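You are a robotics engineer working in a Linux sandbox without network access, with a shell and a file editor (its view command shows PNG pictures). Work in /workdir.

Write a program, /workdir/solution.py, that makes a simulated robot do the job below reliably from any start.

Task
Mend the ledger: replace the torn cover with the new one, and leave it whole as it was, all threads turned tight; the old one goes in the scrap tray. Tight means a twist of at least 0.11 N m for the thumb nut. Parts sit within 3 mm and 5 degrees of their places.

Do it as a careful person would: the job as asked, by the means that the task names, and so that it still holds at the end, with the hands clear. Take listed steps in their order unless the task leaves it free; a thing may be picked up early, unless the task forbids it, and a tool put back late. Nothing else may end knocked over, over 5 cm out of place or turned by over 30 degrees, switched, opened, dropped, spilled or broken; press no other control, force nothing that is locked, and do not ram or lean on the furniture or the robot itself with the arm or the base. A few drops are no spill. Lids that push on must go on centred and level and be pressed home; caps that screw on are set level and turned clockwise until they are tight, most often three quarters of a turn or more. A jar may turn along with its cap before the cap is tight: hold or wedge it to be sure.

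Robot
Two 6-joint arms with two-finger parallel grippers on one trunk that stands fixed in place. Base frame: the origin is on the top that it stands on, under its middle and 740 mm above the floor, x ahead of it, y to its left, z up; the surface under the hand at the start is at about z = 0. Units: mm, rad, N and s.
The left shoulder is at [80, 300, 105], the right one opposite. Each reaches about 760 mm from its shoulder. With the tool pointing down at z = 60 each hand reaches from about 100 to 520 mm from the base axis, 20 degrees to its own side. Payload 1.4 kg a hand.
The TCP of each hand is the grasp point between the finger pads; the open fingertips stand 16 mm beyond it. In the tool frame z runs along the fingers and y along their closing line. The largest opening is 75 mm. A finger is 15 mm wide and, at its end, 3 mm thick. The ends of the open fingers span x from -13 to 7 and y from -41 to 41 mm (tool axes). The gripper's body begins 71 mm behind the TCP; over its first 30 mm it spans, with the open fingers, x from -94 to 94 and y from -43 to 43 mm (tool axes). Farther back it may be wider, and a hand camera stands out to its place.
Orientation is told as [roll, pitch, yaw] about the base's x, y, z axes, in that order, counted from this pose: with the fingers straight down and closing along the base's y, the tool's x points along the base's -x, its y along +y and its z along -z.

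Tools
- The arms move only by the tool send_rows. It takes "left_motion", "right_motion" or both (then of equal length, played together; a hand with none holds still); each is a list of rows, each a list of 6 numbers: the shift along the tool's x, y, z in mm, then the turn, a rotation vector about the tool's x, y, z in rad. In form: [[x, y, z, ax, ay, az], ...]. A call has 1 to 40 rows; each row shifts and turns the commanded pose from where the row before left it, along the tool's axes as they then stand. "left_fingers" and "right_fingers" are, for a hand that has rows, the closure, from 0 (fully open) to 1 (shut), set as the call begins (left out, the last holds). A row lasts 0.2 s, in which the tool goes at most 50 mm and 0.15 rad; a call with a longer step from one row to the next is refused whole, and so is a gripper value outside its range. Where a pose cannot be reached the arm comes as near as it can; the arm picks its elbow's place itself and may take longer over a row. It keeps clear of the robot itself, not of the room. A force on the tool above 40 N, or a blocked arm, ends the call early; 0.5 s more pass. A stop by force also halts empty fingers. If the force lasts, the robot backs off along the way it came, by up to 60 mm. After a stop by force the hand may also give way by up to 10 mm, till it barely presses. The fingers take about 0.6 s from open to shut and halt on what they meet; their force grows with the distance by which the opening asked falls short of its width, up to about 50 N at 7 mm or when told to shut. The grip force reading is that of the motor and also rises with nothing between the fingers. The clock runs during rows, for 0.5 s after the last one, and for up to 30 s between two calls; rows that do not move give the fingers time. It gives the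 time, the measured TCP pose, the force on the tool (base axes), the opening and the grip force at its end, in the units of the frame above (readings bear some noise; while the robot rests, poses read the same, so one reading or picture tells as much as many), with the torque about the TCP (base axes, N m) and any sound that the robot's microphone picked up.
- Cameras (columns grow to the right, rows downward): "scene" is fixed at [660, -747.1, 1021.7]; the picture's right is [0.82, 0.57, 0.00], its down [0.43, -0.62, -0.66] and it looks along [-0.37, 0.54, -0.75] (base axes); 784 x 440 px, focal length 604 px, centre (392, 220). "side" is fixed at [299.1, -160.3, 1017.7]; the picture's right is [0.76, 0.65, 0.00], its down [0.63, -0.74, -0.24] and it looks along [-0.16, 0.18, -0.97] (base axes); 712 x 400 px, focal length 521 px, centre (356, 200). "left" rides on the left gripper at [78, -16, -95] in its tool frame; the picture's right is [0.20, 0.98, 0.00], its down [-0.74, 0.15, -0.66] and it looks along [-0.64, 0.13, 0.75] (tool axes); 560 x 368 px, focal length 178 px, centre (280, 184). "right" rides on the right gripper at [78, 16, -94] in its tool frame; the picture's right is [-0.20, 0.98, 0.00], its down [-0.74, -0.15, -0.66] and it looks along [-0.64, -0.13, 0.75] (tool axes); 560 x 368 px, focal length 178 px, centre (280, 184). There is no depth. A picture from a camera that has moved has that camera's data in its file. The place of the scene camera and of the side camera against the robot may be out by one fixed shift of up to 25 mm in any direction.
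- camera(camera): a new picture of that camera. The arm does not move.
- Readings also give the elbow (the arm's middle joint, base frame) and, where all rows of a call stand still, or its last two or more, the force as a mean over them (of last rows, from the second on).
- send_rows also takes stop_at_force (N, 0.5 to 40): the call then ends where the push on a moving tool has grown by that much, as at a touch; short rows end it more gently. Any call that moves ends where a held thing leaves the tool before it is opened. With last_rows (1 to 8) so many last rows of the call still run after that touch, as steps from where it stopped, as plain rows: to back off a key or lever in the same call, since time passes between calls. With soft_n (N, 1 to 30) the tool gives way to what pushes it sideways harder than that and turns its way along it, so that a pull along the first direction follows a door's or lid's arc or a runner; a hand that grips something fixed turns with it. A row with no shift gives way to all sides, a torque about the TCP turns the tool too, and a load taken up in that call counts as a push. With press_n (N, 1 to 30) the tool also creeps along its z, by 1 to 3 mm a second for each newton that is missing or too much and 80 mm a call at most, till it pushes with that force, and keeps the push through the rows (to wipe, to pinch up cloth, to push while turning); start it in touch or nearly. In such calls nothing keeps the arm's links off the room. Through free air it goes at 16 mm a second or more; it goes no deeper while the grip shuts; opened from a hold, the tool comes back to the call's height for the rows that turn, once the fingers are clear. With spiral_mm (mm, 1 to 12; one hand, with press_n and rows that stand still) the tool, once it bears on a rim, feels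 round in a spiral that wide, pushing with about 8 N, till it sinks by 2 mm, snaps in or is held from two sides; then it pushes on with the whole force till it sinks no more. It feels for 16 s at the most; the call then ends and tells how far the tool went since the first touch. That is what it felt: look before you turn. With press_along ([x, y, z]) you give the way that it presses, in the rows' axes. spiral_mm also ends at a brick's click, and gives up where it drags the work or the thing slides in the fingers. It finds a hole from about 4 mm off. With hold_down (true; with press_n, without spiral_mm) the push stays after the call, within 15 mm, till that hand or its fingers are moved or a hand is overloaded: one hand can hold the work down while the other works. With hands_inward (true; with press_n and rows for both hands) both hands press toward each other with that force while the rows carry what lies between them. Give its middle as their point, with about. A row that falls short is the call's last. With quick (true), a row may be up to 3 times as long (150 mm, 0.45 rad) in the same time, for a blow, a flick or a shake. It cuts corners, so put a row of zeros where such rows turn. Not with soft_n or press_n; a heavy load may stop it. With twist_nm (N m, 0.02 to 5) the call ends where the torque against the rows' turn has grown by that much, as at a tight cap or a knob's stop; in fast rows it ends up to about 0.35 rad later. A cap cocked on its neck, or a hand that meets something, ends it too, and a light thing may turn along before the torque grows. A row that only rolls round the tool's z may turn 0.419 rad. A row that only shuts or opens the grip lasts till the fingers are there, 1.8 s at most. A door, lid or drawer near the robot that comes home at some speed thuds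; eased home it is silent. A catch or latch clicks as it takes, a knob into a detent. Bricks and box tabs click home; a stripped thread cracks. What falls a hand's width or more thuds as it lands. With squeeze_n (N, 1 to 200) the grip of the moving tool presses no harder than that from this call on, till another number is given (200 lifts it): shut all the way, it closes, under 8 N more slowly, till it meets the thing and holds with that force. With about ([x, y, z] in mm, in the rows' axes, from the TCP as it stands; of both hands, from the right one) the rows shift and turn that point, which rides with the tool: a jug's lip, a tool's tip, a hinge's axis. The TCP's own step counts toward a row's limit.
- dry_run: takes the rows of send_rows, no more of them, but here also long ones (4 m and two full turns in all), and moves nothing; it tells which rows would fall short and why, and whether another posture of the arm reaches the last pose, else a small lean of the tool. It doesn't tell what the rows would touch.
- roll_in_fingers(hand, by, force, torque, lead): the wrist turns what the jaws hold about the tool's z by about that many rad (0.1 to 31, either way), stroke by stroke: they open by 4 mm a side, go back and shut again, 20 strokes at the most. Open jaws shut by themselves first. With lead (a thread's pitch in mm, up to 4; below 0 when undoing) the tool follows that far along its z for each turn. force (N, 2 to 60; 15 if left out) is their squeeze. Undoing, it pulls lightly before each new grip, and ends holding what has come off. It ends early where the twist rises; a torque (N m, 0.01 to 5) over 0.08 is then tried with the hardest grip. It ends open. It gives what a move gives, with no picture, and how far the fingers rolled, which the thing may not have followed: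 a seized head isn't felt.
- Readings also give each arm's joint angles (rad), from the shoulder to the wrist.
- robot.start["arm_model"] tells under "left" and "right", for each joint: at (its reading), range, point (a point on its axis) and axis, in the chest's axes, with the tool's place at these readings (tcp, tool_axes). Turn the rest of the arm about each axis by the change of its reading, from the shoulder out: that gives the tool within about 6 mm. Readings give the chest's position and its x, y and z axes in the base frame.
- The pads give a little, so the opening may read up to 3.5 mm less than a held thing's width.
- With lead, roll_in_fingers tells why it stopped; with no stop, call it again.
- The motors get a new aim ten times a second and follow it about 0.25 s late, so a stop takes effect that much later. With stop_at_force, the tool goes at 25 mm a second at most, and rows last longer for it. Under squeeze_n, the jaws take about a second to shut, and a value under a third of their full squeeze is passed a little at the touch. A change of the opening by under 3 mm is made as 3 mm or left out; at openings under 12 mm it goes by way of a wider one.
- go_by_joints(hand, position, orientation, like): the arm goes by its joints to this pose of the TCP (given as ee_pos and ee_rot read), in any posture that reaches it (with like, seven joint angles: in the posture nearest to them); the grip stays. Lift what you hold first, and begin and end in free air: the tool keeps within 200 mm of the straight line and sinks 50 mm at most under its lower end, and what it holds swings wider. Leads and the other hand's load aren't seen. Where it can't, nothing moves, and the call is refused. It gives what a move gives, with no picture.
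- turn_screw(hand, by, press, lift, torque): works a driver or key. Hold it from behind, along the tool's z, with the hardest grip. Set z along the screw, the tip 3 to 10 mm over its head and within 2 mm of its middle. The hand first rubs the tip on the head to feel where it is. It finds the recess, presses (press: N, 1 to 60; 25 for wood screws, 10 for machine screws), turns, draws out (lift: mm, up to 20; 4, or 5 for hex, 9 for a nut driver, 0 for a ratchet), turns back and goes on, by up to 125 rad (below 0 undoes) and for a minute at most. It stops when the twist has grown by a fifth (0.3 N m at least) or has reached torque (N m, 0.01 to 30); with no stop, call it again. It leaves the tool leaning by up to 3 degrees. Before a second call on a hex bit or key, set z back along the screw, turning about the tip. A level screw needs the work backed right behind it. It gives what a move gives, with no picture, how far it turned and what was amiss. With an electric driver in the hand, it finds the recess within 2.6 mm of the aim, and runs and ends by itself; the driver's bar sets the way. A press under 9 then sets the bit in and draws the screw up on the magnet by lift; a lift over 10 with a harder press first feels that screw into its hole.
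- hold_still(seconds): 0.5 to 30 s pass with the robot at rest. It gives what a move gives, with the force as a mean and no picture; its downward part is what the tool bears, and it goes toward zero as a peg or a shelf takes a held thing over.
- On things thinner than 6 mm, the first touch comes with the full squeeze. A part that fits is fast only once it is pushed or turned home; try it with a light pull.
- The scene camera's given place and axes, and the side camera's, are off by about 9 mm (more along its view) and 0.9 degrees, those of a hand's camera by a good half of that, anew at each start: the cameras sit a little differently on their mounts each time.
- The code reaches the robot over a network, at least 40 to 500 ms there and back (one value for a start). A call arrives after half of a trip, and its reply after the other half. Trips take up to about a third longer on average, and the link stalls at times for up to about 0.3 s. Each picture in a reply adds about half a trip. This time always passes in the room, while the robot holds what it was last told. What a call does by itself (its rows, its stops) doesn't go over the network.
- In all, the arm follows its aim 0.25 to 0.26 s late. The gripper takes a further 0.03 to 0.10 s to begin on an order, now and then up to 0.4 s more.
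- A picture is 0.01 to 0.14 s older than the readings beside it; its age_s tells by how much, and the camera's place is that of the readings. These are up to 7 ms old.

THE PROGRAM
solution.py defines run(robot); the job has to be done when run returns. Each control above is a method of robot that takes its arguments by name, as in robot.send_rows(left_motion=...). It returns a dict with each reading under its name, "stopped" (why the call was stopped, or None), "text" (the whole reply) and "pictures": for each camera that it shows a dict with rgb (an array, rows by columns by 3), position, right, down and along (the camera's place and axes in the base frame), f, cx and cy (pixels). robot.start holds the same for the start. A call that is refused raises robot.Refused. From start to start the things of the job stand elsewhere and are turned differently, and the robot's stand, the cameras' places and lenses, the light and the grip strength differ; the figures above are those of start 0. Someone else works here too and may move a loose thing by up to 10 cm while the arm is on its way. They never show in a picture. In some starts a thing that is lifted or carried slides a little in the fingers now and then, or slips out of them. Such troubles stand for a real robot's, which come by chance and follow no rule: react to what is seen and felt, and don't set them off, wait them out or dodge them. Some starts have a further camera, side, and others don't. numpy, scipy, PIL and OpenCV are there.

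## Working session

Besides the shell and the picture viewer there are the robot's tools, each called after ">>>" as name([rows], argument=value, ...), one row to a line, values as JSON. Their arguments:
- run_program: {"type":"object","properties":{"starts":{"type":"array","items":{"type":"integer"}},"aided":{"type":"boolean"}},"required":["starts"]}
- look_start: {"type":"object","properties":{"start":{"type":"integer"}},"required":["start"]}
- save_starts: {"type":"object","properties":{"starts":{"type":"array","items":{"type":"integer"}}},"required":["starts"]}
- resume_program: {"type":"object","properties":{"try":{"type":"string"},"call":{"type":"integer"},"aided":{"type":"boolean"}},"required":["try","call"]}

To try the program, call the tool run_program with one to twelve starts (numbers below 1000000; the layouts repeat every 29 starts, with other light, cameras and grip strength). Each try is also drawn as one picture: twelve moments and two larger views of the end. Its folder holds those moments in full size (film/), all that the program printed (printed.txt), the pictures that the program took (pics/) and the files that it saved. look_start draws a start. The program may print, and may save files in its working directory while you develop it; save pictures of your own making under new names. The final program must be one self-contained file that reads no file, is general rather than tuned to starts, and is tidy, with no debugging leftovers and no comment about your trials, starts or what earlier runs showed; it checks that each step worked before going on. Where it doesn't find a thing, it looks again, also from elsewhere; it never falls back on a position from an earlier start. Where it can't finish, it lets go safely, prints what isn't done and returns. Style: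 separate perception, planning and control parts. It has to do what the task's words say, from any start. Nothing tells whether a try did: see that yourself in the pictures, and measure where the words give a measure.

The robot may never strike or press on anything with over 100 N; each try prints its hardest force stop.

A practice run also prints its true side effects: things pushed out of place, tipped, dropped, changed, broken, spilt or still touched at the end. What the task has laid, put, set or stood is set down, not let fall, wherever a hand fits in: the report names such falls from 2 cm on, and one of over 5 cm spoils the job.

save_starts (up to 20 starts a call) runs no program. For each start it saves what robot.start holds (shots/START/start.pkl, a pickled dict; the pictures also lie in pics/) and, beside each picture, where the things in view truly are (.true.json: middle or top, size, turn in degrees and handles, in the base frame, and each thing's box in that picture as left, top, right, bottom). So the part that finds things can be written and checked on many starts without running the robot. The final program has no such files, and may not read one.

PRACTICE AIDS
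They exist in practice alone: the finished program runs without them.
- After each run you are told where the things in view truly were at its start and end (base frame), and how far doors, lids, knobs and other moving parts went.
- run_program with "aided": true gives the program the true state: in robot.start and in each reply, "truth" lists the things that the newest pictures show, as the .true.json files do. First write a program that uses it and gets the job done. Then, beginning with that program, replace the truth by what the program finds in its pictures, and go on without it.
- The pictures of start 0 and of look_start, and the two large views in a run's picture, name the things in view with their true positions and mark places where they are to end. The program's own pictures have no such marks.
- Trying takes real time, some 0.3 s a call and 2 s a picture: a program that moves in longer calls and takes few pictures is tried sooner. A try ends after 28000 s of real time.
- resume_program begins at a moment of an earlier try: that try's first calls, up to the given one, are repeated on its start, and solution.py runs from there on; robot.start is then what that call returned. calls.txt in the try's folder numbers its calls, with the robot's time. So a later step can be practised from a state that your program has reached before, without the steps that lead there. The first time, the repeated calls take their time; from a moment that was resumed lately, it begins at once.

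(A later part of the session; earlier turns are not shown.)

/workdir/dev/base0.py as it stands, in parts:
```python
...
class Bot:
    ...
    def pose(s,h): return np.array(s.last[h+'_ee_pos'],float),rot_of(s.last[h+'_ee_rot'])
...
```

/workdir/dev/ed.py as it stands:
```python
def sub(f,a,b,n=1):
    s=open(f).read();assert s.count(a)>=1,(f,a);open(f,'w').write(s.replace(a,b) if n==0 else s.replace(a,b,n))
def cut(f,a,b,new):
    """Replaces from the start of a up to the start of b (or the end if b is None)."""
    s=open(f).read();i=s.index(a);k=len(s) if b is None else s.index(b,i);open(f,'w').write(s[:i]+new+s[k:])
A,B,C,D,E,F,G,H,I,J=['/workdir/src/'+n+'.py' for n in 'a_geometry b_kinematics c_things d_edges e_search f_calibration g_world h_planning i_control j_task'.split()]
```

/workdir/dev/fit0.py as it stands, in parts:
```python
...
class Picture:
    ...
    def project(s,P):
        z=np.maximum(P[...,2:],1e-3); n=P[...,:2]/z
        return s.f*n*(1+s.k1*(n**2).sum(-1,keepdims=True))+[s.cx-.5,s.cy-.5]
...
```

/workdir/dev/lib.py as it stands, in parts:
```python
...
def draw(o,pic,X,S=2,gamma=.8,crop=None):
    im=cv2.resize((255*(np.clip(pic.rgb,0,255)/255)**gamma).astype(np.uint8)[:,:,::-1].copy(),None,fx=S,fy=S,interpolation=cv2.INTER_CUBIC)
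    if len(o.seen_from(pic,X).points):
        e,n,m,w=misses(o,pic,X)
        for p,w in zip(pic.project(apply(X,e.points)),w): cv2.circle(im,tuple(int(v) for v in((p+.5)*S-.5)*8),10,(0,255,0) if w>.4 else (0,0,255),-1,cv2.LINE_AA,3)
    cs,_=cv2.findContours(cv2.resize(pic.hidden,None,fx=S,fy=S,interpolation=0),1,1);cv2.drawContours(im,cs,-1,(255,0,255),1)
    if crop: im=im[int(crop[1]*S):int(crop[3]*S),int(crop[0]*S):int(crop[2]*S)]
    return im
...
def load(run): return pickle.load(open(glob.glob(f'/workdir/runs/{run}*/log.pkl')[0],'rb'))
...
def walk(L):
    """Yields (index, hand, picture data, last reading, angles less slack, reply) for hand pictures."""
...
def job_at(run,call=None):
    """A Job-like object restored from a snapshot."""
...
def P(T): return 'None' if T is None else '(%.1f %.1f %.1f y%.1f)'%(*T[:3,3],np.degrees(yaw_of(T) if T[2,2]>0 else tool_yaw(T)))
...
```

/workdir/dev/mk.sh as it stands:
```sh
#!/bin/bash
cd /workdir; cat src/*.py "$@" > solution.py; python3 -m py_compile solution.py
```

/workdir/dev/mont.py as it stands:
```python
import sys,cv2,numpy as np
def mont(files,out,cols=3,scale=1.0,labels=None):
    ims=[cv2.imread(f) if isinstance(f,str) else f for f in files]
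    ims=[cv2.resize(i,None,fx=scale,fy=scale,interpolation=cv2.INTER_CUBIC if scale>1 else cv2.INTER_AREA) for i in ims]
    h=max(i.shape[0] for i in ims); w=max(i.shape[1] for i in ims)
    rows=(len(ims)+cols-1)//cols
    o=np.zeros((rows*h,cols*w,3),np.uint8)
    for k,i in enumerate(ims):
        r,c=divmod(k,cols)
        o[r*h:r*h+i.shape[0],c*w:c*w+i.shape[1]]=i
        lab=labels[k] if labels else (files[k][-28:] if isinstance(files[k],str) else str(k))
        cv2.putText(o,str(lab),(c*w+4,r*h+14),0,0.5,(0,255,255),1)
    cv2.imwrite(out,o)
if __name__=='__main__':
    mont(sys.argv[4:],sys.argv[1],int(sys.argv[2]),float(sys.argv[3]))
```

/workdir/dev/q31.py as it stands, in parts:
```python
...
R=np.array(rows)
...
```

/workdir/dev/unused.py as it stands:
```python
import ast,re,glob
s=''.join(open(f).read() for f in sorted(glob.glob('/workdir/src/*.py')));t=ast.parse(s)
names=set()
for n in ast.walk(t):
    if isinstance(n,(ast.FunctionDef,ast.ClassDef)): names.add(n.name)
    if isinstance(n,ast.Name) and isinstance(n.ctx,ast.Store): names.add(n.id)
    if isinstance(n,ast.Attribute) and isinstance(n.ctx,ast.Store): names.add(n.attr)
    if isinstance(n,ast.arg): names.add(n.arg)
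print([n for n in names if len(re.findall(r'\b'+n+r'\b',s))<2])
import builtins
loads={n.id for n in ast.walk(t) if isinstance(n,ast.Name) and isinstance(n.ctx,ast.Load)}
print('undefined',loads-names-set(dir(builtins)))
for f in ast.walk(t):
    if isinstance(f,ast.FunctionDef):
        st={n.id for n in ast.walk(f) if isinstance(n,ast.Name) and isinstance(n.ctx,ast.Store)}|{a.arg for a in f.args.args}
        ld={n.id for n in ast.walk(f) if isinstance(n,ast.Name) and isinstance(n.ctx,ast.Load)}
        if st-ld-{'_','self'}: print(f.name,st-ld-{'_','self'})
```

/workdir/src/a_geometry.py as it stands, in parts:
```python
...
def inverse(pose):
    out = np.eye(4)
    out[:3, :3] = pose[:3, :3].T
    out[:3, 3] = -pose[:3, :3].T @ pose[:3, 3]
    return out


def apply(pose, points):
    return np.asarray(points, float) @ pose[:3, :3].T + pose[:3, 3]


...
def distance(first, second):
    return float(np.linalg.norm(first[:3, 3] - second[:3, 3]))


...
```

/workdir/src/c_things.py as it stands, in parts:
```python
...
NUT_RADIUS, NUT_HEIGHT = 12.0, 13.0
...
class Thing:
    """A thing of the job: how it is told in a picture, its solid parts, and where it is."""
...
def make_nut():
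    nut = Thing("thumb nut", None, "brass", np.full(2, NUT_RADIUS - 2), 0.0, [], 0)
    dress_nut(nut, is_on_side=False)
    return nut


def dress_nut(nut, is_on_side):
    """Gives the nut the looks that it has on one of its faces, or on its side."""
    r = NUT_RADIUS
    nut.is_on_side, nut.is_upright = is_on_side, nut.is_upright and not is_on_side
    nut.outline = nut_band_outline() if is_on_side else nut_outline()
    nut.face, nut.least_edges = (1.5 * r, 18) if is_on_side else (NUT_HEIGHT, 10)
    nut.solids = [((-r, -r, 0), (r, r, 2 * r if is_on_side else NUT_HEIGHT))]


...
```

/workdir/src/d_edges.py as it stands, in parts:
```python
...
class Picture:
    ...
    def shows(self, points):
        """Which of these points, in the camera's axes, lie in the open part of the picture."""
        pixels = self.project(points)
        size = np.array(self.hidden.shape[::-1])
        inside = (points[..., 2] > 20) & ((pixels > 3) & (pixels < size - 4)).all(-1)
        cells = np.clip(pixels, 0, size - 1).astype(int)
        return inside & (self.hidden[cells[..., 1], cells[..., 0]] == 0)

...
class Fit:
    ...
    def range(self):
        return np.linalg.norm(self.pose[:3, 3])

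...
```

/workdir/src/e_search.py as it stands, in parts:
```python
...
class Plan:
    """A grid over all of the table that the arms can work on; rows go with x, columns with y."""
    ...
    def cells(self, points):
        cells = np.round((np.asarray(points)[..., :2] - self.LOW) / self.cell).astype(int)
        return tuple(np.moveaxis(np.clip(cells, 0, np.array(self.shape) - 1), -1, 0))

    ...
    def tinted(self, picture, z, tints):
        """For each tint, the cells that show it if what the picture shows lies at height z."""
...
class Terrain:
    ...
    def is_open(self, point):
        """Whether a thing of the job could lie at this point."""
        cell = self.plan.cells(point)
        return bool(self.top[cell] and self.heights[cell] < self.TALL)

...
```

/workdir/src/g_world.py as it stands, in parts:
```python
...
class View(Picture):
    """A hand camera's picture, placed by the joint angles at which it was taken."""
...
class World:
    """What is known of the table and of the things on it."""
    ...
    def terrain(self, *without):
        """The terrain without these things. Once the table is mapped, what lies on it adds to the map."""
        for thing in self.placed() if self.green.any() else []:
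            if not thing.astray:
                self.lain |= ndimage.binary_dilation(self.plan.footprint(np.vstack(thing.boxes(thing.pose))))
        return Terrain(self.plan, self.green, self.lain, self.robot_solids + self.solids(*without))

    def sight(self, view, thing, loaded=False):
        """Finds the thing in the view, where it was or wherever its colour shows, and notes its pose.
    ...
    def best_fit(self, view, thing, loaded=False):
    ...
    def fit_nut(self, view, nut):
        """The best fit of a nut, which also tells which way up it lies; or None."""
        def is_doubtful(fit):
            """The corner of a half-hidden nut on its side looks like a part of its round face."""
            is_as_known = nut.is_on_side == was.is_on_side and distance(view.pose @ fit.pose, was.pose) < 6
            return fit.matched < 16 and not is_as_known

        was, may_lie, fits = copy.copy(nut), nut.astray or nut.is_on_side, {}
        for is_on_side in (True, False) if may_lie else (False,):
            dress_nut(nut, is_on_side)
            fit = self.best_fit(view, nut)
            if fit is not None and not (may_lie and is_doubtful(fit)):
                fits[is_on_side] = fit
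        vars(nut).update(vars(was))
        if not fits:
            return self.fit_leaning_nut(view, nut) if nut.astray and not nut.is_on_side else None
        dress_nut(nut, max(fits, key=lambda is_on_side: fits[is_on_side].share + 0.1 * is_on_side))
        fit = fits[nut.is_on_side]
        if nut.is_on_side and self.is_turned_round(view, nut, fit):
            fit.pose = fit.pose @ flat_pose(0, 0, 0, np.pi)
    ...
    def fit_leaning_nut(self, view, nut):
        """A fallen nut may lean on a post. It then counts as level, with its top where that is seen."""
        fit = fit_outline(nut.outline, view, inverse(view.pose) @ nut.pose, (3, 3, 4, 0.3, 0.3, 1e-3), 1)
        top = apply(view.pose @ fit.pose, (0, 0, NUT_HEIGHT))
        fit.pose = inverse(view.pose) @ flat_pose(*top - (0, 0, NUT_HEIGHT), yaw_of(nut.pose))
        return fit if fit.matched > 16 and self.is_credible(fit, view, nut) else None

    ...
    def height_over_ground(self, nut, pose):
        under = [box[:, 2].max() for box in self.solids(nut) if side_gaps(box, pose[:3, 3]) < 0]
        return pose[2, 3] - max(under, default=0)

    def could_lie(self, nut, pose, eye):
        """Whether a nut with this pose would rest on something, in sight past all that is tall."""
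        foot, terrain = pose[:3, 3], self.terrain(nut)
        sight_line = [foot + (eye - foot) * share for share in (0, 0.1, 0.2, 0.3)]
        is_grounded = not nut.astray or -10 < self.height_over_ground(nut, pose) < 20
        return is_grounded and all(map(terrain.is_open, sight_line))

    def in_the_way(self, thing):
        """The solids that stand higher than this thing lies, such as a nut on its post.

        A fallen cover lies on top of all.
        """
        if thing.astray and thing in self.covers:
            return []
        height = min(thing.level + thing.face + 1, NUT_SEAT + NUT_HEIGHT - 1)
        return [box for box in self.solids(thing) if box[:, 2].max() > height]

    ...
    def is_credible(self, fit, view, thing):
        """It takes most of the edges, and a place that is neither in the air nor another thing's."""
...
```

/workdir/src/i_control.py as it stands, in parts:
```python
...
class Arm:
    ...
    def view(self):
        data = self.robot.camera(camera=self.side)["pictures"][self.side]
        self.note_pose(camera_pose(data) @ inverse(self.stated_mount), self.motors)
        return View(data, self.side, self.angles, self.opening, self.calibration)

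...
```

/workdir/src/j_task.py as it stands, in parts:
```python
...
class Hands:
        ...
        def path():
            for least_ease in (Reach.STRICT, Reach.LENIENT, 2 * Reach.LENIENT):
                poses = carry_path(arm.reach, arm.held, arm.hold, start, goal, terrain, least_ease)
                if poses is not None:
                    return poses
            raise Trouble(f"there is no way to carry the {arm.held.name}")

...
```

View /workdir/view/m1.png

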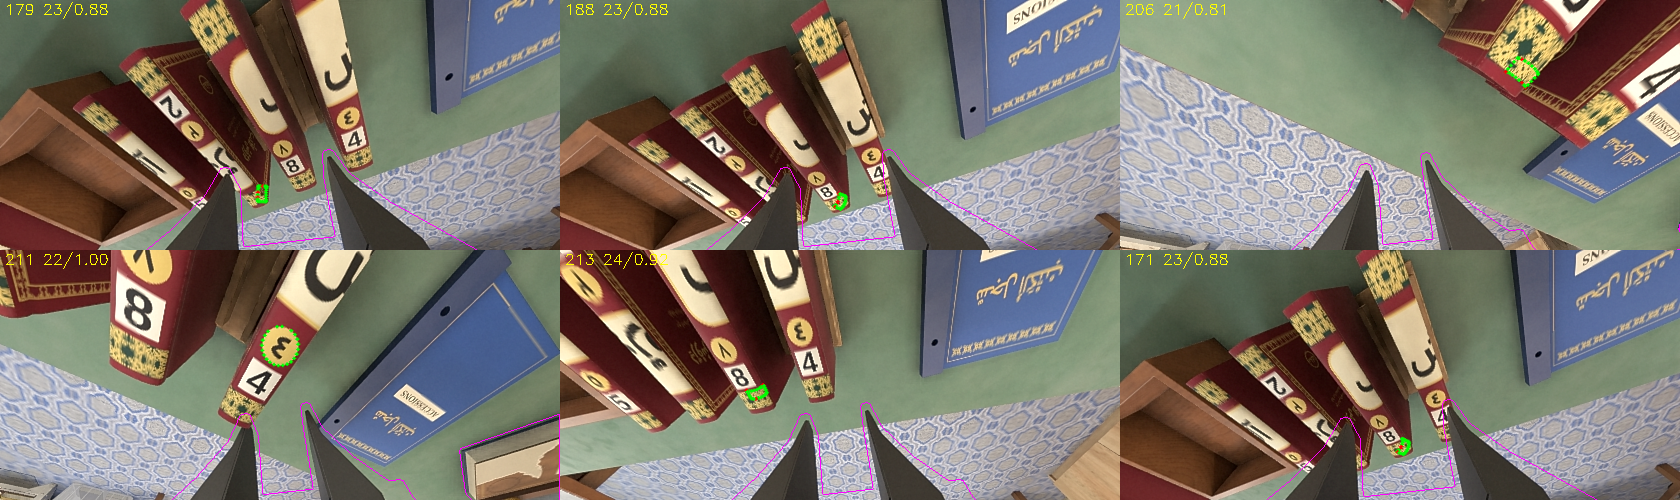

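View /workdir/view/m2.png

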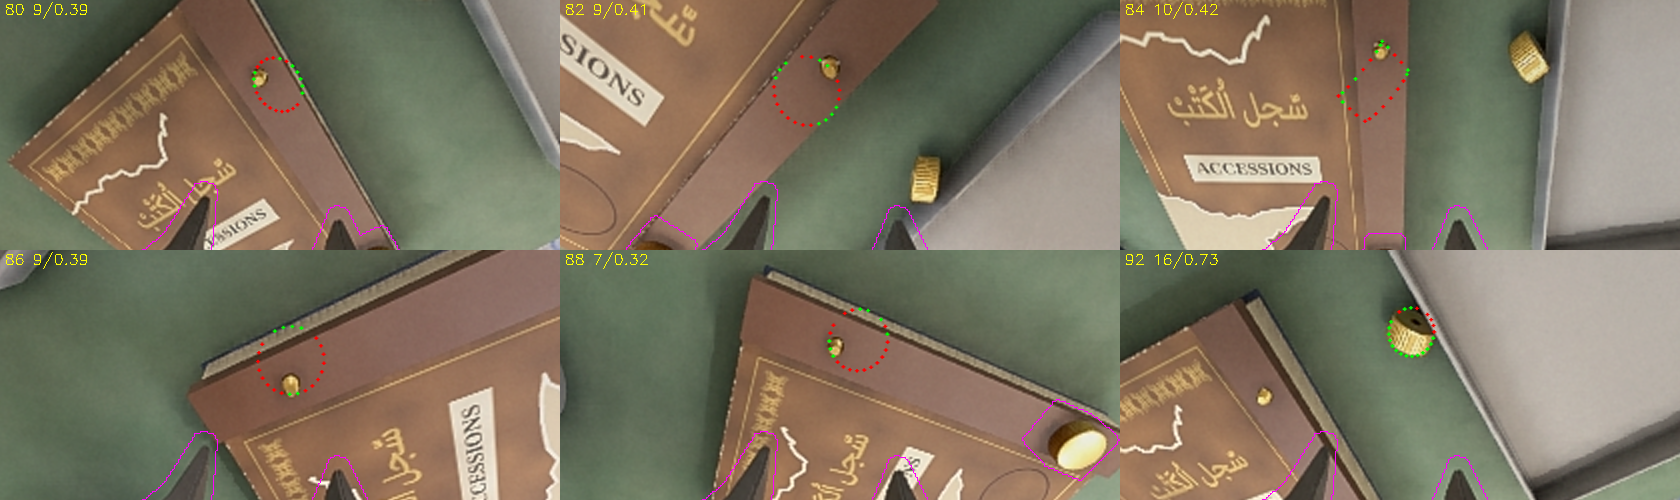

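View /workdir/view/m.png

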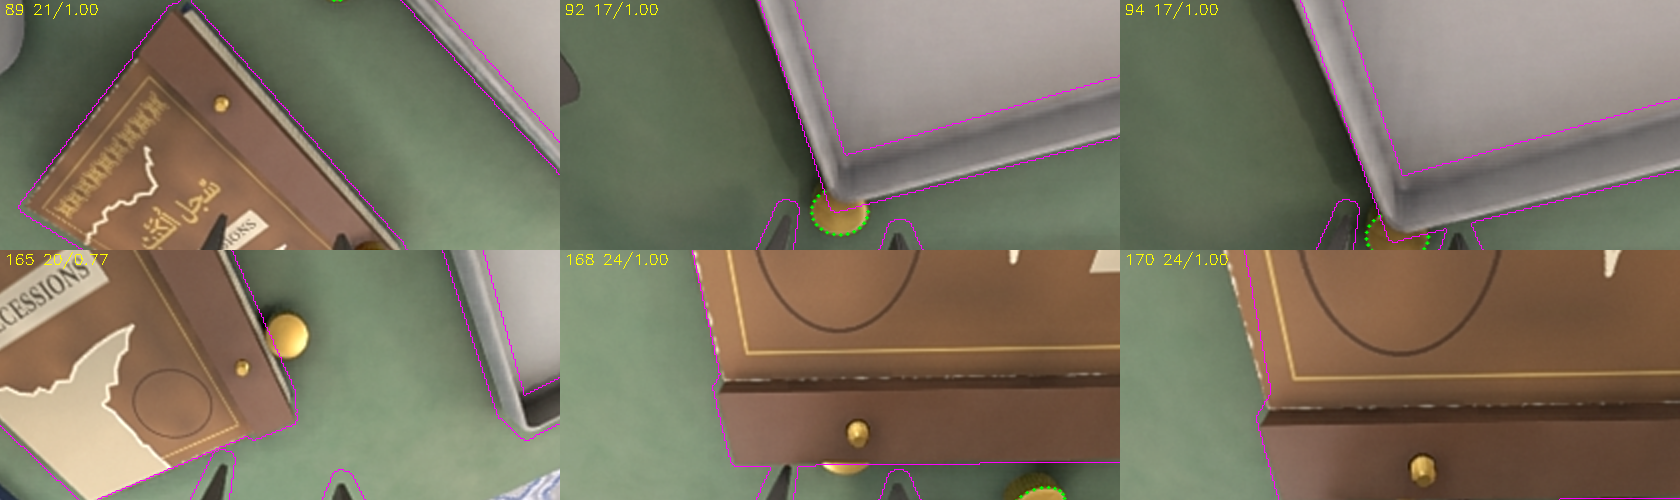

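```bash
cd /workdir && python - <<'EOF'
import sys;sys.path.insert(0,'dev')
from ed import *
sub(G,'''        def is_doubtful(fit):
            """The corner of a half-hidden nut on its side looks like a part of its round face."""
            is_as_known = nut.is_on_side == was.is_on_side and distance(view.pose @ fit.pose, was.pose) < 6
            return fit.matched < 16 and not is_as_known

        was, may_lie, fits = copy.copy(nut), nut.astray or nut.is_on_side, {}
        for is_on_side in (True, False) if may_lie else (False,):
            dress_nut(nut, is_on_side)
            fit = self.best_fit(view, nut)
            if fit is not None and not (may_lie and is_doubtful(fit)):
                fits[is_on_side] = fit
        vars(nut).update(vars(was))
        if not fits:
            return self.fit_leaning_nut(view, nut) if nut.astray and not nut.is_on_side else None
        dress_nut(nut, max(fits, key=lambda is_on_side: fits[is_on_side].share + 0.1 * is_on_side))
        fit = fits[nut.is_on_side]
''','''        may_lie, options = nut.astray or nut.is_on_side, []
        was = copy.copy(nut)
        for is_on_side in (True, False) if may_lie else (False,):
            dress_nut(nut, is_on_side)
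            fit = self.best_fit(view, nut)
            if fit is None:
                continue
            is_as_known = is_on_side == was.is_on_side and distance(view.pose @ fit.pose, was.pose) < 6
            if fit.matched >= 16 or is_as_known or not may_lie:     # a lying nut's corner also looks round
                options.append((fit.share + 0.08 * is_on_side + 0.1 * is_as_known, is_on_side, fit))
        vars(nut).update(vars(was))
        if not options:
            return self.fit_leaning_nut(view, nut) if nut.astray and not nut.is_on_side else None
        _, is_on_side, fit = max(options, key=lambda option: option[0])
        dress_nut(nut, is_on_side)
''')
sub(G,'''        sight_line = [foot + (eye - foot) * share for share in (0, 0.1, 0.2, 0.3)]
        is_grounded = not nut.astray or -10 < self.height_over_ground(nut, pose) < 20
        return is_grounded and all(map(terrain.is_open, sight_line))
''','''        sight_line = np.linspace(foot, foot + (eye - foot) * min(terrain.TALL / eye[2], 1), 12)
        is_grounded = not nut.astray or -10 < self.height_over_ground(nut, pose) < 20
        return is_grounded and terrain.is_open(foot) and terrain.from_tall[self.plan.cells(sight_line)].all()
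''')
EOF
cat > dev/rough_nuts.py <<'EOF'
from lib import *
import re
def scores(picture,thing,level,half):
    plan=Plan(2.5);own,table=plan.tinted(picture,level+thing.face,(thing.tint,'green'))
    reach=int(np.linalg.norm(half)/plan.cell)+6
    offsets=np.moveaxis(np.mgrid[-reach:reach+1,-reach:reach+1],0,-1)*plan.cell
    beyond=(np.abs(offsets)-half).max(-1)/plan.cell
    inside,around=beyond<=0,(beyond>1)&(beyond<=4);inside,around=inside/inside.sum(),around/around.sum()
    return plan,cv2.filter2D(own,-1,inside-around,borderType=0)+cv2.filter2D(table,-1,around/3-inside,borderType=0)
for run,c,calls,xy in [('069_start1028',78,range(78,108),(228,131)),('066_start1038',81,range(81,100),(206,88)),('069_start1008',273,range(273,293),(165,74)),('069_start1028',120,[124],(266,104)),('069_start1028',241,[246],(436,165))]:
    L=load(run);j=job_at(run,c);nut=make_nut();dress_nut(nut,True)
    for i,h,data,last,q,r in walk(L):
        if i in calls:
            v=View(data,h,q,last[h+'_gripper_width'],j.calibration);out=[]
            for half in (10,7.5,5):
                plan,s=scores(v,nut,0,np.full(2,half));near=np.linalg.norm(plan.places-xy,axis=-1)<14
                out.append('%.2f/%.2f'%(s[near].max(),s[~ndimage.binary_dilation(near,iterations=5)].max()))
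            print(run,i,bool(v.shows(apply(inverse(v.pose),np.array([*xy,18.0])))),out)
EOF
cd dev && python rough_nuts.py; python replay_nuts.py 069_start1038 069_start1016 2>&1 | cut -c1-170 | grep -v "1038 103 1[0-6]"
```

```text
069_start1028 80 True ['0.54/0.48', '0.69/0.71', '0.93/0.93']
069_start1028 82 True ['0.83/0.61', '1.02/0.73', '1.00/0.82']
069_start1028 84 True ['0.53/0.56', '0.79/0.67', '0.96/0.81']
069_start1028 86 False ['0.25/0.61', '0.35/0.72', '0.62/0.83']
069_start1028 88 False ['0.19/0.59', '0.29/0.73', '0.52/0.81']
069_start1028 92 True ['0.86/0.62', '1.01/0.79', '0.96/0.88']
069_start1028 94 True ['0.64/0.65', '0.85/0.83', '0.99/0.87']
069_start1028 96 True ['0.70/0.43', '0.94/0.56', '0.90/0.84']
069_start1028 98 True ['0.62/0.74', '0.84/0.84', '0.75/0.77']
069_start1028 100 True ['0.68/0.35', '0.88/0.50', '0.83/0.77']
069_start1028 102 False ['0.08/0.58', '0.09/0.64', '0.09/0.82']
069_start1028 104 True ['0.87/0.91', '0.97/0.85', '0.90/0.77']
069_start1028 107 True ['0.82/0.18', '1.12/0.21', '1.07/0.23']
066_start1038 83 True ['0.98/0.68', '1.13/0.69', '0.97/0.72']
066_start1038 86 True ['0.81/0.78', '1.11/0.79', '1.06/0.76']
066_start1038 89 True ['0.80/0.78', '1.11/0.81', '1.06/0.73']
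066_start1038 92 True ['0.77/0.78', '1.09/0.75', '1.08/0.77']
066_start1038 95 True ['0.81/0.75', '1.11/0.74', '1.06/0.72']
066_start1038 98 True ['0.82/0.76', '1.11/0.75', '1.07/0.72']
069_start1008 276 True ['0.67/0.49', '0.85/0.68', '0.97/0.85']
069_start1008 278 True ['0.89/0.18', '1.05/0.19', '0.98/0.20']
069_start1008 281 True ['0.40/0.37', '0.58/0.55', '0.84/0.70']
069_start1008 283 True ['0.71/0.43', '0.92/0.65', '1.04/0.80']
069_start1008 285 False ['0.08/0.65', '0.07/0.85', '0.08/1.01']
069_start1008 287 True ['0.86/0.53', '1.02/0.76', '0.99/0.91']
069_start1008 289 True ['0.77/0.16', '0.95/0.17', '1.01/0.19']
069_start1008 292 True ['0.33/0.20', '0.38/0.31', '0.59/0.43']
069_start1028 124 True ['1.12/0.16', '1.04/0.27', '0.86/0.48']
069_start1028 246 True ['1.01/0.19', '1.08/0.19', '0.90/0.22']
start1016 87 89 old True - | new True ('up', '(154.7 130.6 -0.0 y0.0)', 'err 16.3', (171.0, 130.0, 0.0, 0)) 0.2s
start1016 89 92 old True - | new True ('up', '(155.3 131.0 -0.0 y0.0)', 'err 15.8', (171.0, 130.0, 0.0, 0)) 0.1s
start1016 89 94 old True - | new True ('up', '(155.3 131.1 0.0 y0.0)', 'err 15.7', (171.0, 130.0, 0.0, 0)) 0.1s
start1016 161 163 old True - | new True ('up', '(283.2 50.7 2.7 y17.8)', 'err 16.8', (300.0, 50.0, 0.0, 0)) 0.2s
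start1016 163 165 old True - | new True ('up', '(284.7 50.5 -0.0 y17.8)', 'err 15.3', (300.0, 50.0, 0.0, 0)) 0.2s
start1016 163 168 old False - | new False  0.3s
start1016 163 170 old False - | new False  0.3s
start1038 84 86 old True SIDE | new True ('up', '(152.0 77.5 46.0 y47.8)', 'err 1.5', (152.0, 76.0, 45.0, 0)) 0.2s
start1038 86 88 old True - | new True ('up', '(153.2 78.6 46.0 y133.2)', 'err 2.9', (152.0, 76.0, 45.0, 0)) 0.1s
start1038 86 90 old True - | new True ('up', '(153.3 78.8 46.0 y133.2)', 'err 3.1', (152.0, 76.0, 45.0, 0)) 0.1s
start1038 103 171 old True SIDE | new False  0.6s
start1038 172 174 old False SIDE | new False  0.4s
start1038 172 176 old True SIDE | new False  0.7s
start1038 177 179 old True SIDE | new False  0.6s
start1038 180 182 old True SIDE | new False  0.6s
start1038 183 185 old True SIDE | new False  0.6s
start1038 186 188 old True SIDE | new False  0.6s
start1038 188 201 old False SIDE | new False  0.2s
start1038 203 206 old True SIDE | new True ('SIDE', '(284.7 -377.2 0.0 y2.5)', 'err 406.2', (285.0, 29.0, 39.0, 0)) 0.3s
start1038 207 209 old False SIDE | new False  0.2s
start1038 207 211 old False SIDE | new False  0.6s
start1038 207 213 old True SIDE | new False  0.6s
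```

```bash
cd /workdir && python - <<'EOF'
import sys;sys.path.insert(0,'dev')
from ed import *
sub(C,'''    nut = Thing("thumb nut", None, "brass", np.full(2, NUT_RADIUS - 2), 0.0, [], 0)
''','''    nut = Thing("thumb nut", None, "brass", None, 0.0, [], 0)
''')
sub(C,'''    nut.face, nut.least_edges = (1.5 * r, 18) if is_on_side else (NUT_HEIGHT, 10)
''','''    nut.face, nut.least_edges = (1.5 * r, 18) if is_on_side else (NUT_HEIGHT, 10)
    nut.half = np.full(2, 7.5 if is_on_side else r - 2)
''')
EOF
grep -n "\.half" src/*.py; cat > dev/dbg1.py <<'EOF'
from lib import *
run,c=sys.argv[1],int(sys.argv[2]);calls=list(map(int,sys.argv[3:]))
L=load(run);ims=[];lab=[]
_f=World.fit
def f(w,view,thing,guess,leeway,loaded):
    r=_f(w,view,thing,guess,leeway,loaded);print('  ',thing.level,thing.is_on_side,P(guess),'->',P(view.pose@r.pose),r.matched,'%.2f'%r.share,r.is_firm,w.is_credible(r,view,thing));R.append((r.merit,thing.outline,view,r.pose));return r
World.fit=f
for i,h,data,last,q,r in walk(L):
    if i in calls:
        j=job_at(run,c);w=j.world;nut=next(x for x in w.nuts if x.astray or not x.is_upright);R=[]
        v=View(data,h,q,last[h+'_gripper_width'],j.calibration);print(i,w.sight(v,nut),P(nut.pose),nut.is_on_side)
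        m,o,v,X=max(R,key=lambda x:x[0]);px=v.project(X[:3,3]);x0,y0=np.clip(px-(60,40),0,None)
        ims.append(cv2.resize(draw(o,v,X,4,.9,(x0,y0,x0+120,y0+80)),(480,320)));lab.append(str(i))
mont(ims,'/workdir/view/m.png',3,1,lab)
EOF
cd dev && python dbg1.py 069_start1028 78 80 82 84
```

```text
src/c_things.py:58:        counts = np.ceil(self.half / 8).astype(int) + 1
src/c_things.py:59:        return np.array([(x, y, 0) for x in np.linspace(-1, 1, counts[0]) * self.half[0]
src/c_things.py:60:                         for y in np.linspace(-1, 1, counts[1]) * self.half[1]])
src/c_things.py:107:    nut.half = np.full(2, 7.5 if is_on_side else r - 2)
src/e_search.py:49:    is_round = thing.half[0] == thing.half[1]
src/e_search.py:52:    reach = int(np.linalg.norm(thing.half) / plan.cell) + 6
src/e_search.py:57:        beyond = (np.abs(offsets @ rotation((0, 0, yaw))[:2, :2]) - thing.half).max(-1) / plan.cell
src/e_search.py:69:        best[np.linalg.norm(plan.places - plan.places[cell], axis=-1) < 1.2 * thing.half[0] + 8] = 0
src/g_world.py:268:        return any(distance(pose, other.pose) < 0.85 * (thing.half.min() + other.half.min())
   39.0 True (210.3 63.1 39.0 y39.1) -> (206.9 58.7 63.9 y38.6) 7 0.29 False False
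   39.0 True (217.5 125.0 39.0 y0.0) -> (226.2 138.9 0.0 y3.2) 16 0.62 True False
   39.0 True (217.5 125.0 39.0 y30.0) -> (231.9 140.8 -38.7 y11.1) 18 0.69 True False
   39.0 True (217.5 125.0 39.0 y60.0) -> (228.4 127.7 0.0 y73.8) 14 0.54 True False
   39.0 True (217.5 125.0 39.0 y90.0) -> (228.2 130.6 0.0 y108.3) 15 0.62 True False
   39.0 True (217.5 125.0 39.0 y120.0) -> (228.1 131.3 0.0 y122.5) 22 0.92 True True
   39.0 True (217.5 125.0 39.0 y150.0) -> (226.2 133.9 0.0 y137.6) 17 0.71 True False
   39.0 False (210.3 63.1 39.0 y39.1) -> (208.9 60.0 66.9 y39.1) 8 0.35 True False
80 True (228.1 131.3 0.0 y122.5) True
   39.0 True (210.3 63.1 39.0 y39.1) -> (212.8 45.5 39.0 y36.4) 6 0.25 False False
   39.0 True (212.5 110.0 39.0 y0.0) -> (234.4 149.7 -25.2 y-18.5) 19 0.73 True False
   39.0 True (212.5 110.0 39.0 y30.0) -> (209.7 113.9 44.1 y21.9) 15 0.62 True False
   39.0 True (212.5 110.0 39.0 y60.0) -> (219.8 108.5 32.0 y50.6) 13 0.54 True False
   39.0 True (212.5 110.0 39.0 y90.0) -> (228.4 130.2 -0.0 y114.9) 20 0.77 True False
   39.0 True (212.5 110.0 39.0 y120.0) -> (228.3 130.6 -0.0 y119.6) 22 0.85 True True
   39.0 True (212.5 110.0 39.0 y150.0) -> (228.4 130.7 -0.0 y120.6) 22 0.85 True True
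   39.0 False (210.3 63.1 39.0 y39.1) -> (214.0 48.8 39.0 y39.1) 9 0.41 True False
82 True (228.3 130.6 -0.0 y119.6) True
   39.0 True (210.3 63.1 39.0 y39.1) -> (201.9 51.7 86.5 y34.4) 10 0.42 True False
   39.0 False (210.3 63.1 39.0 y39.1) -> (211.6 51.9 39.0 y39.1) 9 0.41 True False
   0.0 True (210.3 63.1 39.0 y39.1) -> (210.3 63.1 39.0 y39.1) 0 0.00 False False
   0.0 True (225.0 130.0 0.0 y0.0) -> (222.0 135.3 -0.0 y3.5) 10 0.77 True False
   0.0 True (225.0 130.0 0.0 y30.0) -> (230.6 143.7 -0.0 y7.7) 8 0.53 False False
   0.0 True (225.0 130.0 0.0 y60.0) -> (219.7 131.0 20.3 y41.7) 8 0.80 True False
   0.0 True (225.0 130.0 0.0 y90.0) -> (225.0 130.0 -0.0 y90.0) 0 0.00 False False
   0.0 True (225.0 130.0 0.0 y120.0) -> (227.9 131.0 -0.0 y121.2) 13 0.76 True False
   0.0 True (225.0 130.0 0.0 y150.0) -> (225.4 130.4 31.5 y140.1) 12 1.00 True False
   0.0 False (210.3 63.1 39.0 y39.1) -> (210.3 63.1 39.0 y39.1) 0 0.00 False False
84 False (210.3 63.1 39.0 y39.1) False
```

```bash
cd /workdir && python - <<'EOF'
import sys;sys.path.insert(0,'dev')
from ed import *
cut(G,'    def could_lie','    def in_the_way','''    def could_lie(self, nut, pose, eye):
        """Whether a nut could have this pose: resting on something and, if it has moved, in plain sight."""
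        if nut.astray and not -10 < self.height_over_ground(nut, pose) < 20:
            return False
        if nut.pose is not None and distance(pose, nut.pose) < 15:
            return True
        foot, terrain = pose[:3, 3], self.terrain(nut)
        sight_line = np.linspace(foot, foot + (eye - foot) * min(terrain.TALL / eye[2], 1), 12)
        return terrain.is_open(foot) and terrain.from_tall[self.plan.cells(sight_line)].all()

''')
EOF
sed -n '/def sight(self/,/def learn/p' src/g_world.py; cat > dev/res.py <<'EOF'
RESUME=('069_start1038',103)
EOF
dev/mk.sh dev/debug.py dev/res.py; awk 'length>110' src/*.py
```

```text
    def sight(self, view, thing, loaded=False):
        """Finds the thing in the view, where it was or wherever its colour shows, and notes its pose.

        A loaded arm sags more than the calibration knows, so nothing is learnt from its views.
        """
        if thing in self.nuts:
            return self.sight_nut(view, thing)
        view = view.masked(self.in_the_way(thing))
        best = self.best_fit(view, thing, loaded)
        if best is None:
            return False
        is_clear = best.matched > 60 and best.share > 0.85 and best.is_firm and best.range < 440
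        if is_clear and thing in self.covers and not (loaded or thing.astray):
            self.learn(view, thing, best)
        pose = view.pose @ best.pose
        thing.pose = pose if thing.astray else flattened(pose, thing.level)
        if thing.on_ledger:
            self.ledger.pose = flattened(pose, 0)
        return True

    def best_fit(self, view, thing, loaded=False):
        def merit(fit):
            """A fit counts less if the thing would have turned round or gone far."""
            pose = view.pose @ fit.pose
            was = pose if thing.pose is None else thing.pose
            is_turned, is_far = pose[:3, 0] @ was[:3, 0] < 0, distance(pose, was) > 130
            return fit.merit * (0.85 if is_turned else 1.0) * (0.4 if is_far else 1.0)

        fits = [] if thing.pose is None else [self.fit(view, thing, thing.pose, 3, loaded)]
        if fits and self.bears_out(fits[0], view, thing):
            return fits[0]
        changes = [flat_pose(0, 0, 0, turn) @ shift(x) for turn in (0, np.pi) for x in (0, -20)]
        if thing in self.nuts:
            changes = [flat_pose(0, 0, 0, k * np.pi / 6) for k in range(6 if thing.is_on_side else 1)]
        if thing is self.tray:
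            changes = [shift(x, y) for x in (-14, 0, 14) for y in (-14, 0, 14)]
        guesses = [place @ change for place in rough_places(view, thing, thing.level) for change in changes]
        if thing in self.covers and thing.astray:
            terrain, steps = self.terrain(thing), (-20, 0, 20)
            guesses += [thing.pose @ shift(x, y) for x in steps for y in steps]
            guesses = [terrain.resting(thing, guess) for guess in guesses]
        fits += [self.fit(view, thing, guess, 15, loaded) for guess in guesses]
        return max((fit for fit in fits if self.is_credible(fit, view, thing)), key=merit, default=None)

    def sight_nut(self, view, nut):
        """The same for a loose nut. One that has fallen may lie on the table or on the ledger."""
        was, other_level = copy.copy(nut), NUT_SEAT if nut.level < PAGES_HEIGHT else 0.0
        for level in (nut.level, other_level) if nut.astray else (nut.level,):
            nut.level = level
            fit = self.fit_nut(view.masked(self.in_the_way(nut)), nut)
            if fit is not None:
                pose = view.pose @ fit.pose
                nut.level = float(np.clip(pose[2, 3], 0, NUT_SEAT)) if nut.astray else level
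                nut.pose = pose if nut.astray else flattened(pose, level)
                return True
            vars(nut).update(vars(was))
        return False

    def fit_nut(self, view, nut):
        """The best fit of a nut, which also tells which way up it lies; or None."""
        may_lie, options = nut.astray or nut.is_on_side, []
        was = copy.copy(nut)
        for is_on_side in (True, False) if may_lie else (False,):
            dress_nut(nut, is_on_side)
            fit = self.best_fit(view, nut)
            if fit is None:
                continue
            is_as_known = is_on_side == was.is_on_side and distance(view.pose @ fit.pose, was.pose) < 6
            if fit.matched >= 16 or is_as_known or not may_lie:     # a lying nut's corner also looks round
                options.append((fit.share + 0.08 * is_on_side + 0.1 * is_as_known, is_on_side, fit))
        vars(nut).update(vars(was))
        if not options:
            return self.fit_leaning_nut(view, nut) if nut.astray and not nut.is_on_side else None
        _, is_on_side, fit = max(options, key=lambda option: option[0])
        dress_nut(nut, is_on_side)
        if nut.is_on_side and self.is_turned_round(view, nut, fit):
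            fit.pose = fit.pose @ flat_pose(0, 0, 0, np.pi)
        if not nut.is_on_side and view.shows(apply(fit.pose, box_corners((-3, -3, 12), (3, 3, 14)))).all():
            nut.is_upright = not shows_hole(view, fit.pose)
        return fit

    def fit_leaning_nut(self, view, nut):
        """A fallen nut may lean on a post. It then counts as level, with its top where that is seen."""
        fit = fit_outline(nut.outline, view, inverse(view.pose) @ nut.pose, (3, 3, 4, 0.3, 0.3, 1e-3), 1)
        top = apply(view.pose @ fit.pose, (0, 0, NUT_HEIGHT))
        fit.pose = inverse(view.pose) @ flat_pose(*top - (0, 0, NUT_HEIGHT), yaw_of(nut.pose))
        return fit if fit.matched > 16 and self.is_credible(fit, view, nut) else None

    def is_turned_round(self, view, nut, fit):
        """Whether the x of a lying nut's fit points away from its hole: as seen, or else as known."""
        centre = fit.pose @ shift(z=NUT_RADIUS)
        eye = inverse(centre)[:3, 3]
        if abs(eye[0]) < 0.35 * np.linalg.norm(eye):
            return nut.pose is not None and (view.pose @ centre)[:3, 0] @ nut.pose[:3, 0] < 0
        facing_up = centre @ make_pose(turn=(0, np.sign(eye[0]) * np.pi / 2, 0)) @ shift(z=-NUT_HEIGHT / 2)
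        return shows_hole(view, facing_up) != (eye[0] > 0)

    def fit(self, view, thing, guess, leeway, loaded):
        doubt = self.calibration.doubt(view.side, view.angles, guess)
        spread = 1.5 * doubt + (leeway, leeway, 0, 0, 0, leeway / 100)
        if loaded:
            spread += (0, 0, 1.0, 0.003, 0.003, 0)
        if thing.astray:
            slant = 0 if thing in self.nuts else 0.15
            spread += (leeway, leeway, 20, slant, slant, 0)
        stage = 0 if spread[:3].max() > 7 else 1
        fit = fit_outline(thing.outline, view, inverse(view.pose) @ guess, spread, stage)
        if thing.astray and thing in self.nuts:
            fit.pose = inverse(view.pose) @ self.grounded(thing, view.pose @ fit.pose, view.pose[:3, 3])
        return fit

    def grounded(self, nut, pose, eye):
        """The pose of a fallen nut, moved along the line of sight onto what it lies on, if that is near."""
        sight = apply(pose, (0, 0, nut.face)) - eye
        levels = [0] + [box[:, 2].max() for box in self.solids(nut)]
        for rise in sorted(np.subtract(levels, pose[2, 3]), key=abs):
            moved = shift(*sight * rise / sight[2]) @ pose
            if abs(rise) < 20 and abs(self.height_over_ground(nut, moved)) < 0.5:
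                return moved
        return pose

    def height_over_ground(self, nut, pose):
        under = [box[:, 2].max() for box in self.solids(nut) if side_gaps(box, pose[:3, 3]) < 0]
        return pose[2, 3] - max(under, default=0)

    def could_lie(self, nut, pose, eye):
        """Whether a nut could have this pose: resting on something and, if it has moved, in plain sight."""
        if nut.astray and not -10 < self.height_over_ground(nut, pose) < 20:
            return False
        if nut.pose is not None and distance(pose, nut.pose) < 15:
            return True
        foot, terrain = pose[:3, 3], self.terrain(nut)
        sight_line = np.linspace(foot, foot + (eye - foot) * min(terrain.TALL / eye[2], 1), 12)
        return terrain.is_open(foot) and terrain.from_tall[self.plan.cells(sight_line)].all()

    def in_the_way(self, thing):
        """The solids that stand higher than this thing lies, such as a nut on its post.

        A fallen cover lies on top of all.
        """
        if thing.astray and thing in self.covers:
            return []
        height = min(thing.level + thing.face + 1, NUT_SEAT + NUT_HEIGHT - 1)
        return [box for box in self.solids(thing) if box[:, 2].max() > height]

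    def is_hidden(self, view, thing):
        """Whether other things leave too little of this one in view to find it."""
        view = view.masked(self.in_the_way(thing))
        edges = thing.outline.seen_from(view, inverse(view.pose) @ thing.pose)
        return len(edges.points) < 1.2 * thing.least_edges

    def bears_out(self, fit, view, thing):
        """Whether a fit leaves no doubt that the thing is where it was."""
        if fit.share > 0.9 and self.is_credible(fit, view, thing):
            return True
        is_ample = fit.share > 0.86 and fit.matched > 0.7 * thing.least_edges
        is_near = distance(view.pose @ fit.pose, thing.pose) < 5
        return is_ample and is_near and not (thing.astray and thing.is_on_side)

    def is_credible(self, fit, view, thing):
        """It takes most of the edges, and a place that is neither in the air nor another thing's."""
        pose, least_share = view.pose @ fit.pose, 0.8
        if fit.matched > 80:    # a cover's rim shows badly against anything but the table
            least_share = 0.64 if thing.astray or thing.level == TRAY_FLOOR else 0.73
        if fit.matched < thing.least_edges or fit.share < least_share or fit.range > 490 or not fit.is_firm:
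            return False
        if thing in self.covers and shows_blue(view, fit.pose) != (thing.tint == "blue"):
            return False
        if thing in self.nuts and not self.could_lie(thing, pose, view.pose[:3, 3]):
            return False
        is_grounded = not thing.astray or -8 < pose[2, 3] < POST_HEIGHT + 12
        return is_grounded and not self.is_taken(pose, thing)

    def is_taken(self, pose, thing):
        """Whether another thing leaves this one no room at this pose."""
        def is_rival(other):
            is_beside = abs(other.level - thing.level) < 1 and not (thing.astray or other.astray)
            return other is not thing and (is_beside or thing in self.nuts and other in self.nuts)

        return any(distance(pose, other.pose) < 0.85 * (thing.half.min() + other.half.min())
                   for other in filter(is_rival, self.placed()))

    def learn(self, view, cover, fit):
```

>>> resume_program(try="069_start1038", call=103, aided=true)

```text
start 1038: the program ran to its end; ended at 1125 s after 278 calls; force stops 0; side effects: none; picture: runs/070_start1038/film.png
truly, at the start (base frame, mm): post-bound ledger middle [193.0, -13.0, 23.0], turned 71.0 degrees; new cover middle [264.0, -289.0, 6.0], turned -86.0 degrees; thumb nut middle [282.0, 31.0, 46.0], turned 71.0 degrees; thumb nut middle [149.0, 76.0, 46.0], turned 71.0 degrees; torn cover middle [193.0, -12.0, 33.0], turned 71.0 degrees; scrap top [255.0, 245.0, 4.0], turned 90.0 degrees; scrap tray middle [255.0, 245.0, 14.0], turned 90.0 degrees; pocket volume middle [255.0, -484.0, 62.0], turned 90.0 degrees; pocket volume middle [255.0, -538.0, 62.0], turned 90.0 degrees; sorting stand middle [255.0, -565.0, 19.0], turned 90.0 degrees;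 pocket volume middle [255.0, -592.0, 62.0], turned -90.0 degrees; pocket volume middle [255.0, -646.0, 62.0], turned 90.0 degrees
truly, at the end (base frame, mm): post-bound ledger middle [198.0, -16.0, 23.0], turned 70.0 degrees; new cover middle [198.0, -16.0, 33.0], turned 69.0 degrees; thumb nut middle [287.0, 25.0, 46.0], turned -163.0 degrees; thumb nut middle [156.0, 73.0, 46.0], turned -108.0 degrees; torn cover middle [255.0, 241.0, 10.0], turned 90.0 degrees; scrap top [255.0, 245.0, 4.0], turned 90.0 degrees; pocket volume middle [255.0, -484.0, 62.0], turned 90.0 degrees; scrap tray middle [255.0, 245.0, 14.0], turned 90.0 degrees; pocket volume middle [255.0, -538.0, 62.0], turned 90.0 degrees; pocket volume middle [255.0, -592.0, 62.0], turned -90.0 degrees; sorting stand middle [255.0, -565.0, 19.0], turned 90.0 degrees; pocket volume middle [255.0, -646.0, 62.0], turned 90.0 degrees
no hand can take the thumb nut
The ledger is mended.
calls 279 sim 1125 real 791 troubles 1
```

```bash
cd /workdir && head -30 runs/070_start1038/trace.txt | cut -c1-200; grep -n "!!" runs/070_start1038/trace.txt
```

```text
  0 STEP recover_nut at call 103
  0 == recover_nut t=0 0
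  0 == pick_nut t=0 thumb nut
  0 !! trouble no hand can take the thumb nut
  0 == clear_hands t=0
  1   send l {'opening': 42.8} (178.3 84.4 79.3 y-108.1 t0.8) lag [0.9 -0.3 2.5 | 0.3 0.4 -0.3] F [-0.55 -0.34 -0.59] M [-0.02 -0.02  0.01] w 42.8 
  1 STEP recover_nut at call 104
  1 == find t=288 thumb nut
  3 sight l thumb nut True  (171.6 80.7 39.0 y-108.4 t0.0) 0/0.00 0/0.00 0/0.00 13/0.54 18/0.75 16/0.67 12/0.50 15/0.58 15/0.62 20/0.77 22/1.00 <285 29 39 y71 t0> <170 79 39 y-147 t0>
  3 STEP recover_nut at call 106
  3 == recover_nut t=291 0
  3 == pick_nut t=291 thumb nut
  3 == close_in t=291 left thumb nut
  4   send l {'opening': 40.0} (171.2 80.0 81.6 y2.2 t0.5) lag [-0.1 -0.5 0.2 | -0.4 0.3 0.1] F [ 0.8  -1.21  0.38] M [ 0.    0.03 -0.02] w 40.0 
  5 sight l thumb nut True  (170.6 80.4 39.0 y-108.4 t0.0) 16/0.62 9/0.41 13/0.50 15/0.58 16/0.67 14/0.58 18/0.75 24/1.00 <285 29 39 y71 t0> <170 79 39 y-147 t0>
  7 sight l thumb nut True  (170.7 80.4 39.0 y-108.4 t0.0) 16/0.67 17/0.71 19/0.79 13/0.54 12/0.50 18/0.75 15/0.68 23/0.96 <285 29 39 y71 t0> <170 79 39 y-147 t0>
  8   settled [-0.0 0.5 0.7 | 0.1 -0.1 -0.4]
 10   send l {'opening': 0} (170.9 80.5 55.2 y2.8 t0.0) lag [-0.5 -0.5 -0.5 | -0.1 -0.1 -0.7] F [ 0.5  -0.12  0.66] M [0.   0.01 0.01] w 23.0 
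 10 == put_aside t=305 left
 10 == carry t=305 left
 12 held thumb nut [0.5 -0.1 -0.6 | 0.0 -1.2 -0.0] <285 29 39 y71 t0> <170 80 57 y-147 t1>
 12   settled [0.6 1.0 0.0 | -0.4 -0.9 -0.1]
 14 held thumb nut [-0.0 -0.2 -0.2 | 0.0 -0.7 0.0] <285 29 39 y71 t0> <246 100 12 y-179 t1>
 14 == set_down t=312 left 42
 16   settled [0.1 0.5 1.9 | -0.0 0.1 0.0]
 17   send l {'stop_at_force': 4} (250.9 100.2 16.9 y-30.2 t0.4) lag [-0.9 0.8 0.0 | -0.3 -0.4 -0.8] F [ 0.7 -0.6  1.3] M [ 0.07 -0.03  0.01] w 23.0 STOP row 6 (left hand): the force on the tool chang
 18   send l {'opening': 42} (250.8 100.3 16.7 y-30.2 t0.5) lag [-0.8 1.0 0.0 | -0.3 -0.4 -0.8] F [ 0.48 -0.85 -0.02] M [0.03 0.   0.01] w 41.8 
 20 sight l thumb nut True  (251.0 100.1 0.0 y-30.2 t0.0) 23/1.00 <285 29 39 y71 t0> <250 99 0 y-180 t0>
 20 STEP take_nut_off at call 123
 20 == take_nut_off t=321 1
4:  0 !! trouble no hand can take the thumb nut
```

```bash
cd /workdir && dev/mk.sh && awk 'length>110' solution.py; python dev/unused.py; grep -nE "open\(|pickle|truth|import " solution.py; sed -n 1,40p solution.py; rm -rf dev/src_071; cp -r src dev/src_071; cp solution.py dev/solution_071.py; md5sum solution.py
```

```text
['__getitem__']
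undefined {'partial', 'ndimage', 'copy', 'linprog', 'np', 'Rotation', 'cv2', 'Counter', 'itertools', 'refusal', 'trouble', 'dataclass', 'cached_property'}
1:import copy
2:import itertools
3:from collections import Counter
4:from dataclasses import dataclass
5:from functools import cached_property, partial
7:import cv2
8:import numpy as np
9:from scipy import ndimage
10:from scipy.optimize import linprog
11:from scipy.spatial.transform import Rotation
810:    def is_open(self, point):
1181:        return terrain.is_open(foot) and terrain.from_tall[self.plan.cells(sight_line)].all()
1836:    def open(self, opening):
2119:                if self.world.terrain().is_open(place[:3, 3]) and self.inspect(thing, place[:3, 3]):
2216:        arm.open(opening)
2251:                arm.open(max(42, arm.opening))
2336:        arm.open(30)
2424:        arm.open(40)
import copy
import itertools
from collections import Counter
from dataclasses import dataclass
from functools import cached_property, partial

import cv2
import numpy as np
from scipy import ndimage
from scipy.optimize import linprog
from scipy.spatial.transform import Rotation


# =====================================================================================
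# Geometry. Poses are 4 x 4 matrices, lengths are in mm, angles in rad.
# =====================================================================================

POINT_DOWN = np.diag([-1.0, 1.0, -1.0, 1.0])


def rotation(vector):
    return cv2.Rodrigues(np.asarray(vector, float))[0]


def rotation_vector(matrix):
    return Rotation.from_matrix(matrix[:3, :3]).as_rotvec()


def make_pose(position=(0, 0, 0), turn=(0, 0, 0)):
    pose = np.eye(4)
    pose[:3, :3] = rotation(turn)
    pose[:3, 3] = position
    return pose


def shift(x=0.0, y=0.0, z=0.0):
    return make_pose((x, y, z))


def flat_pose(x, y, z, yaw):
f3913cd84bb9ed5e806c154152fc0f09  solution.py
```

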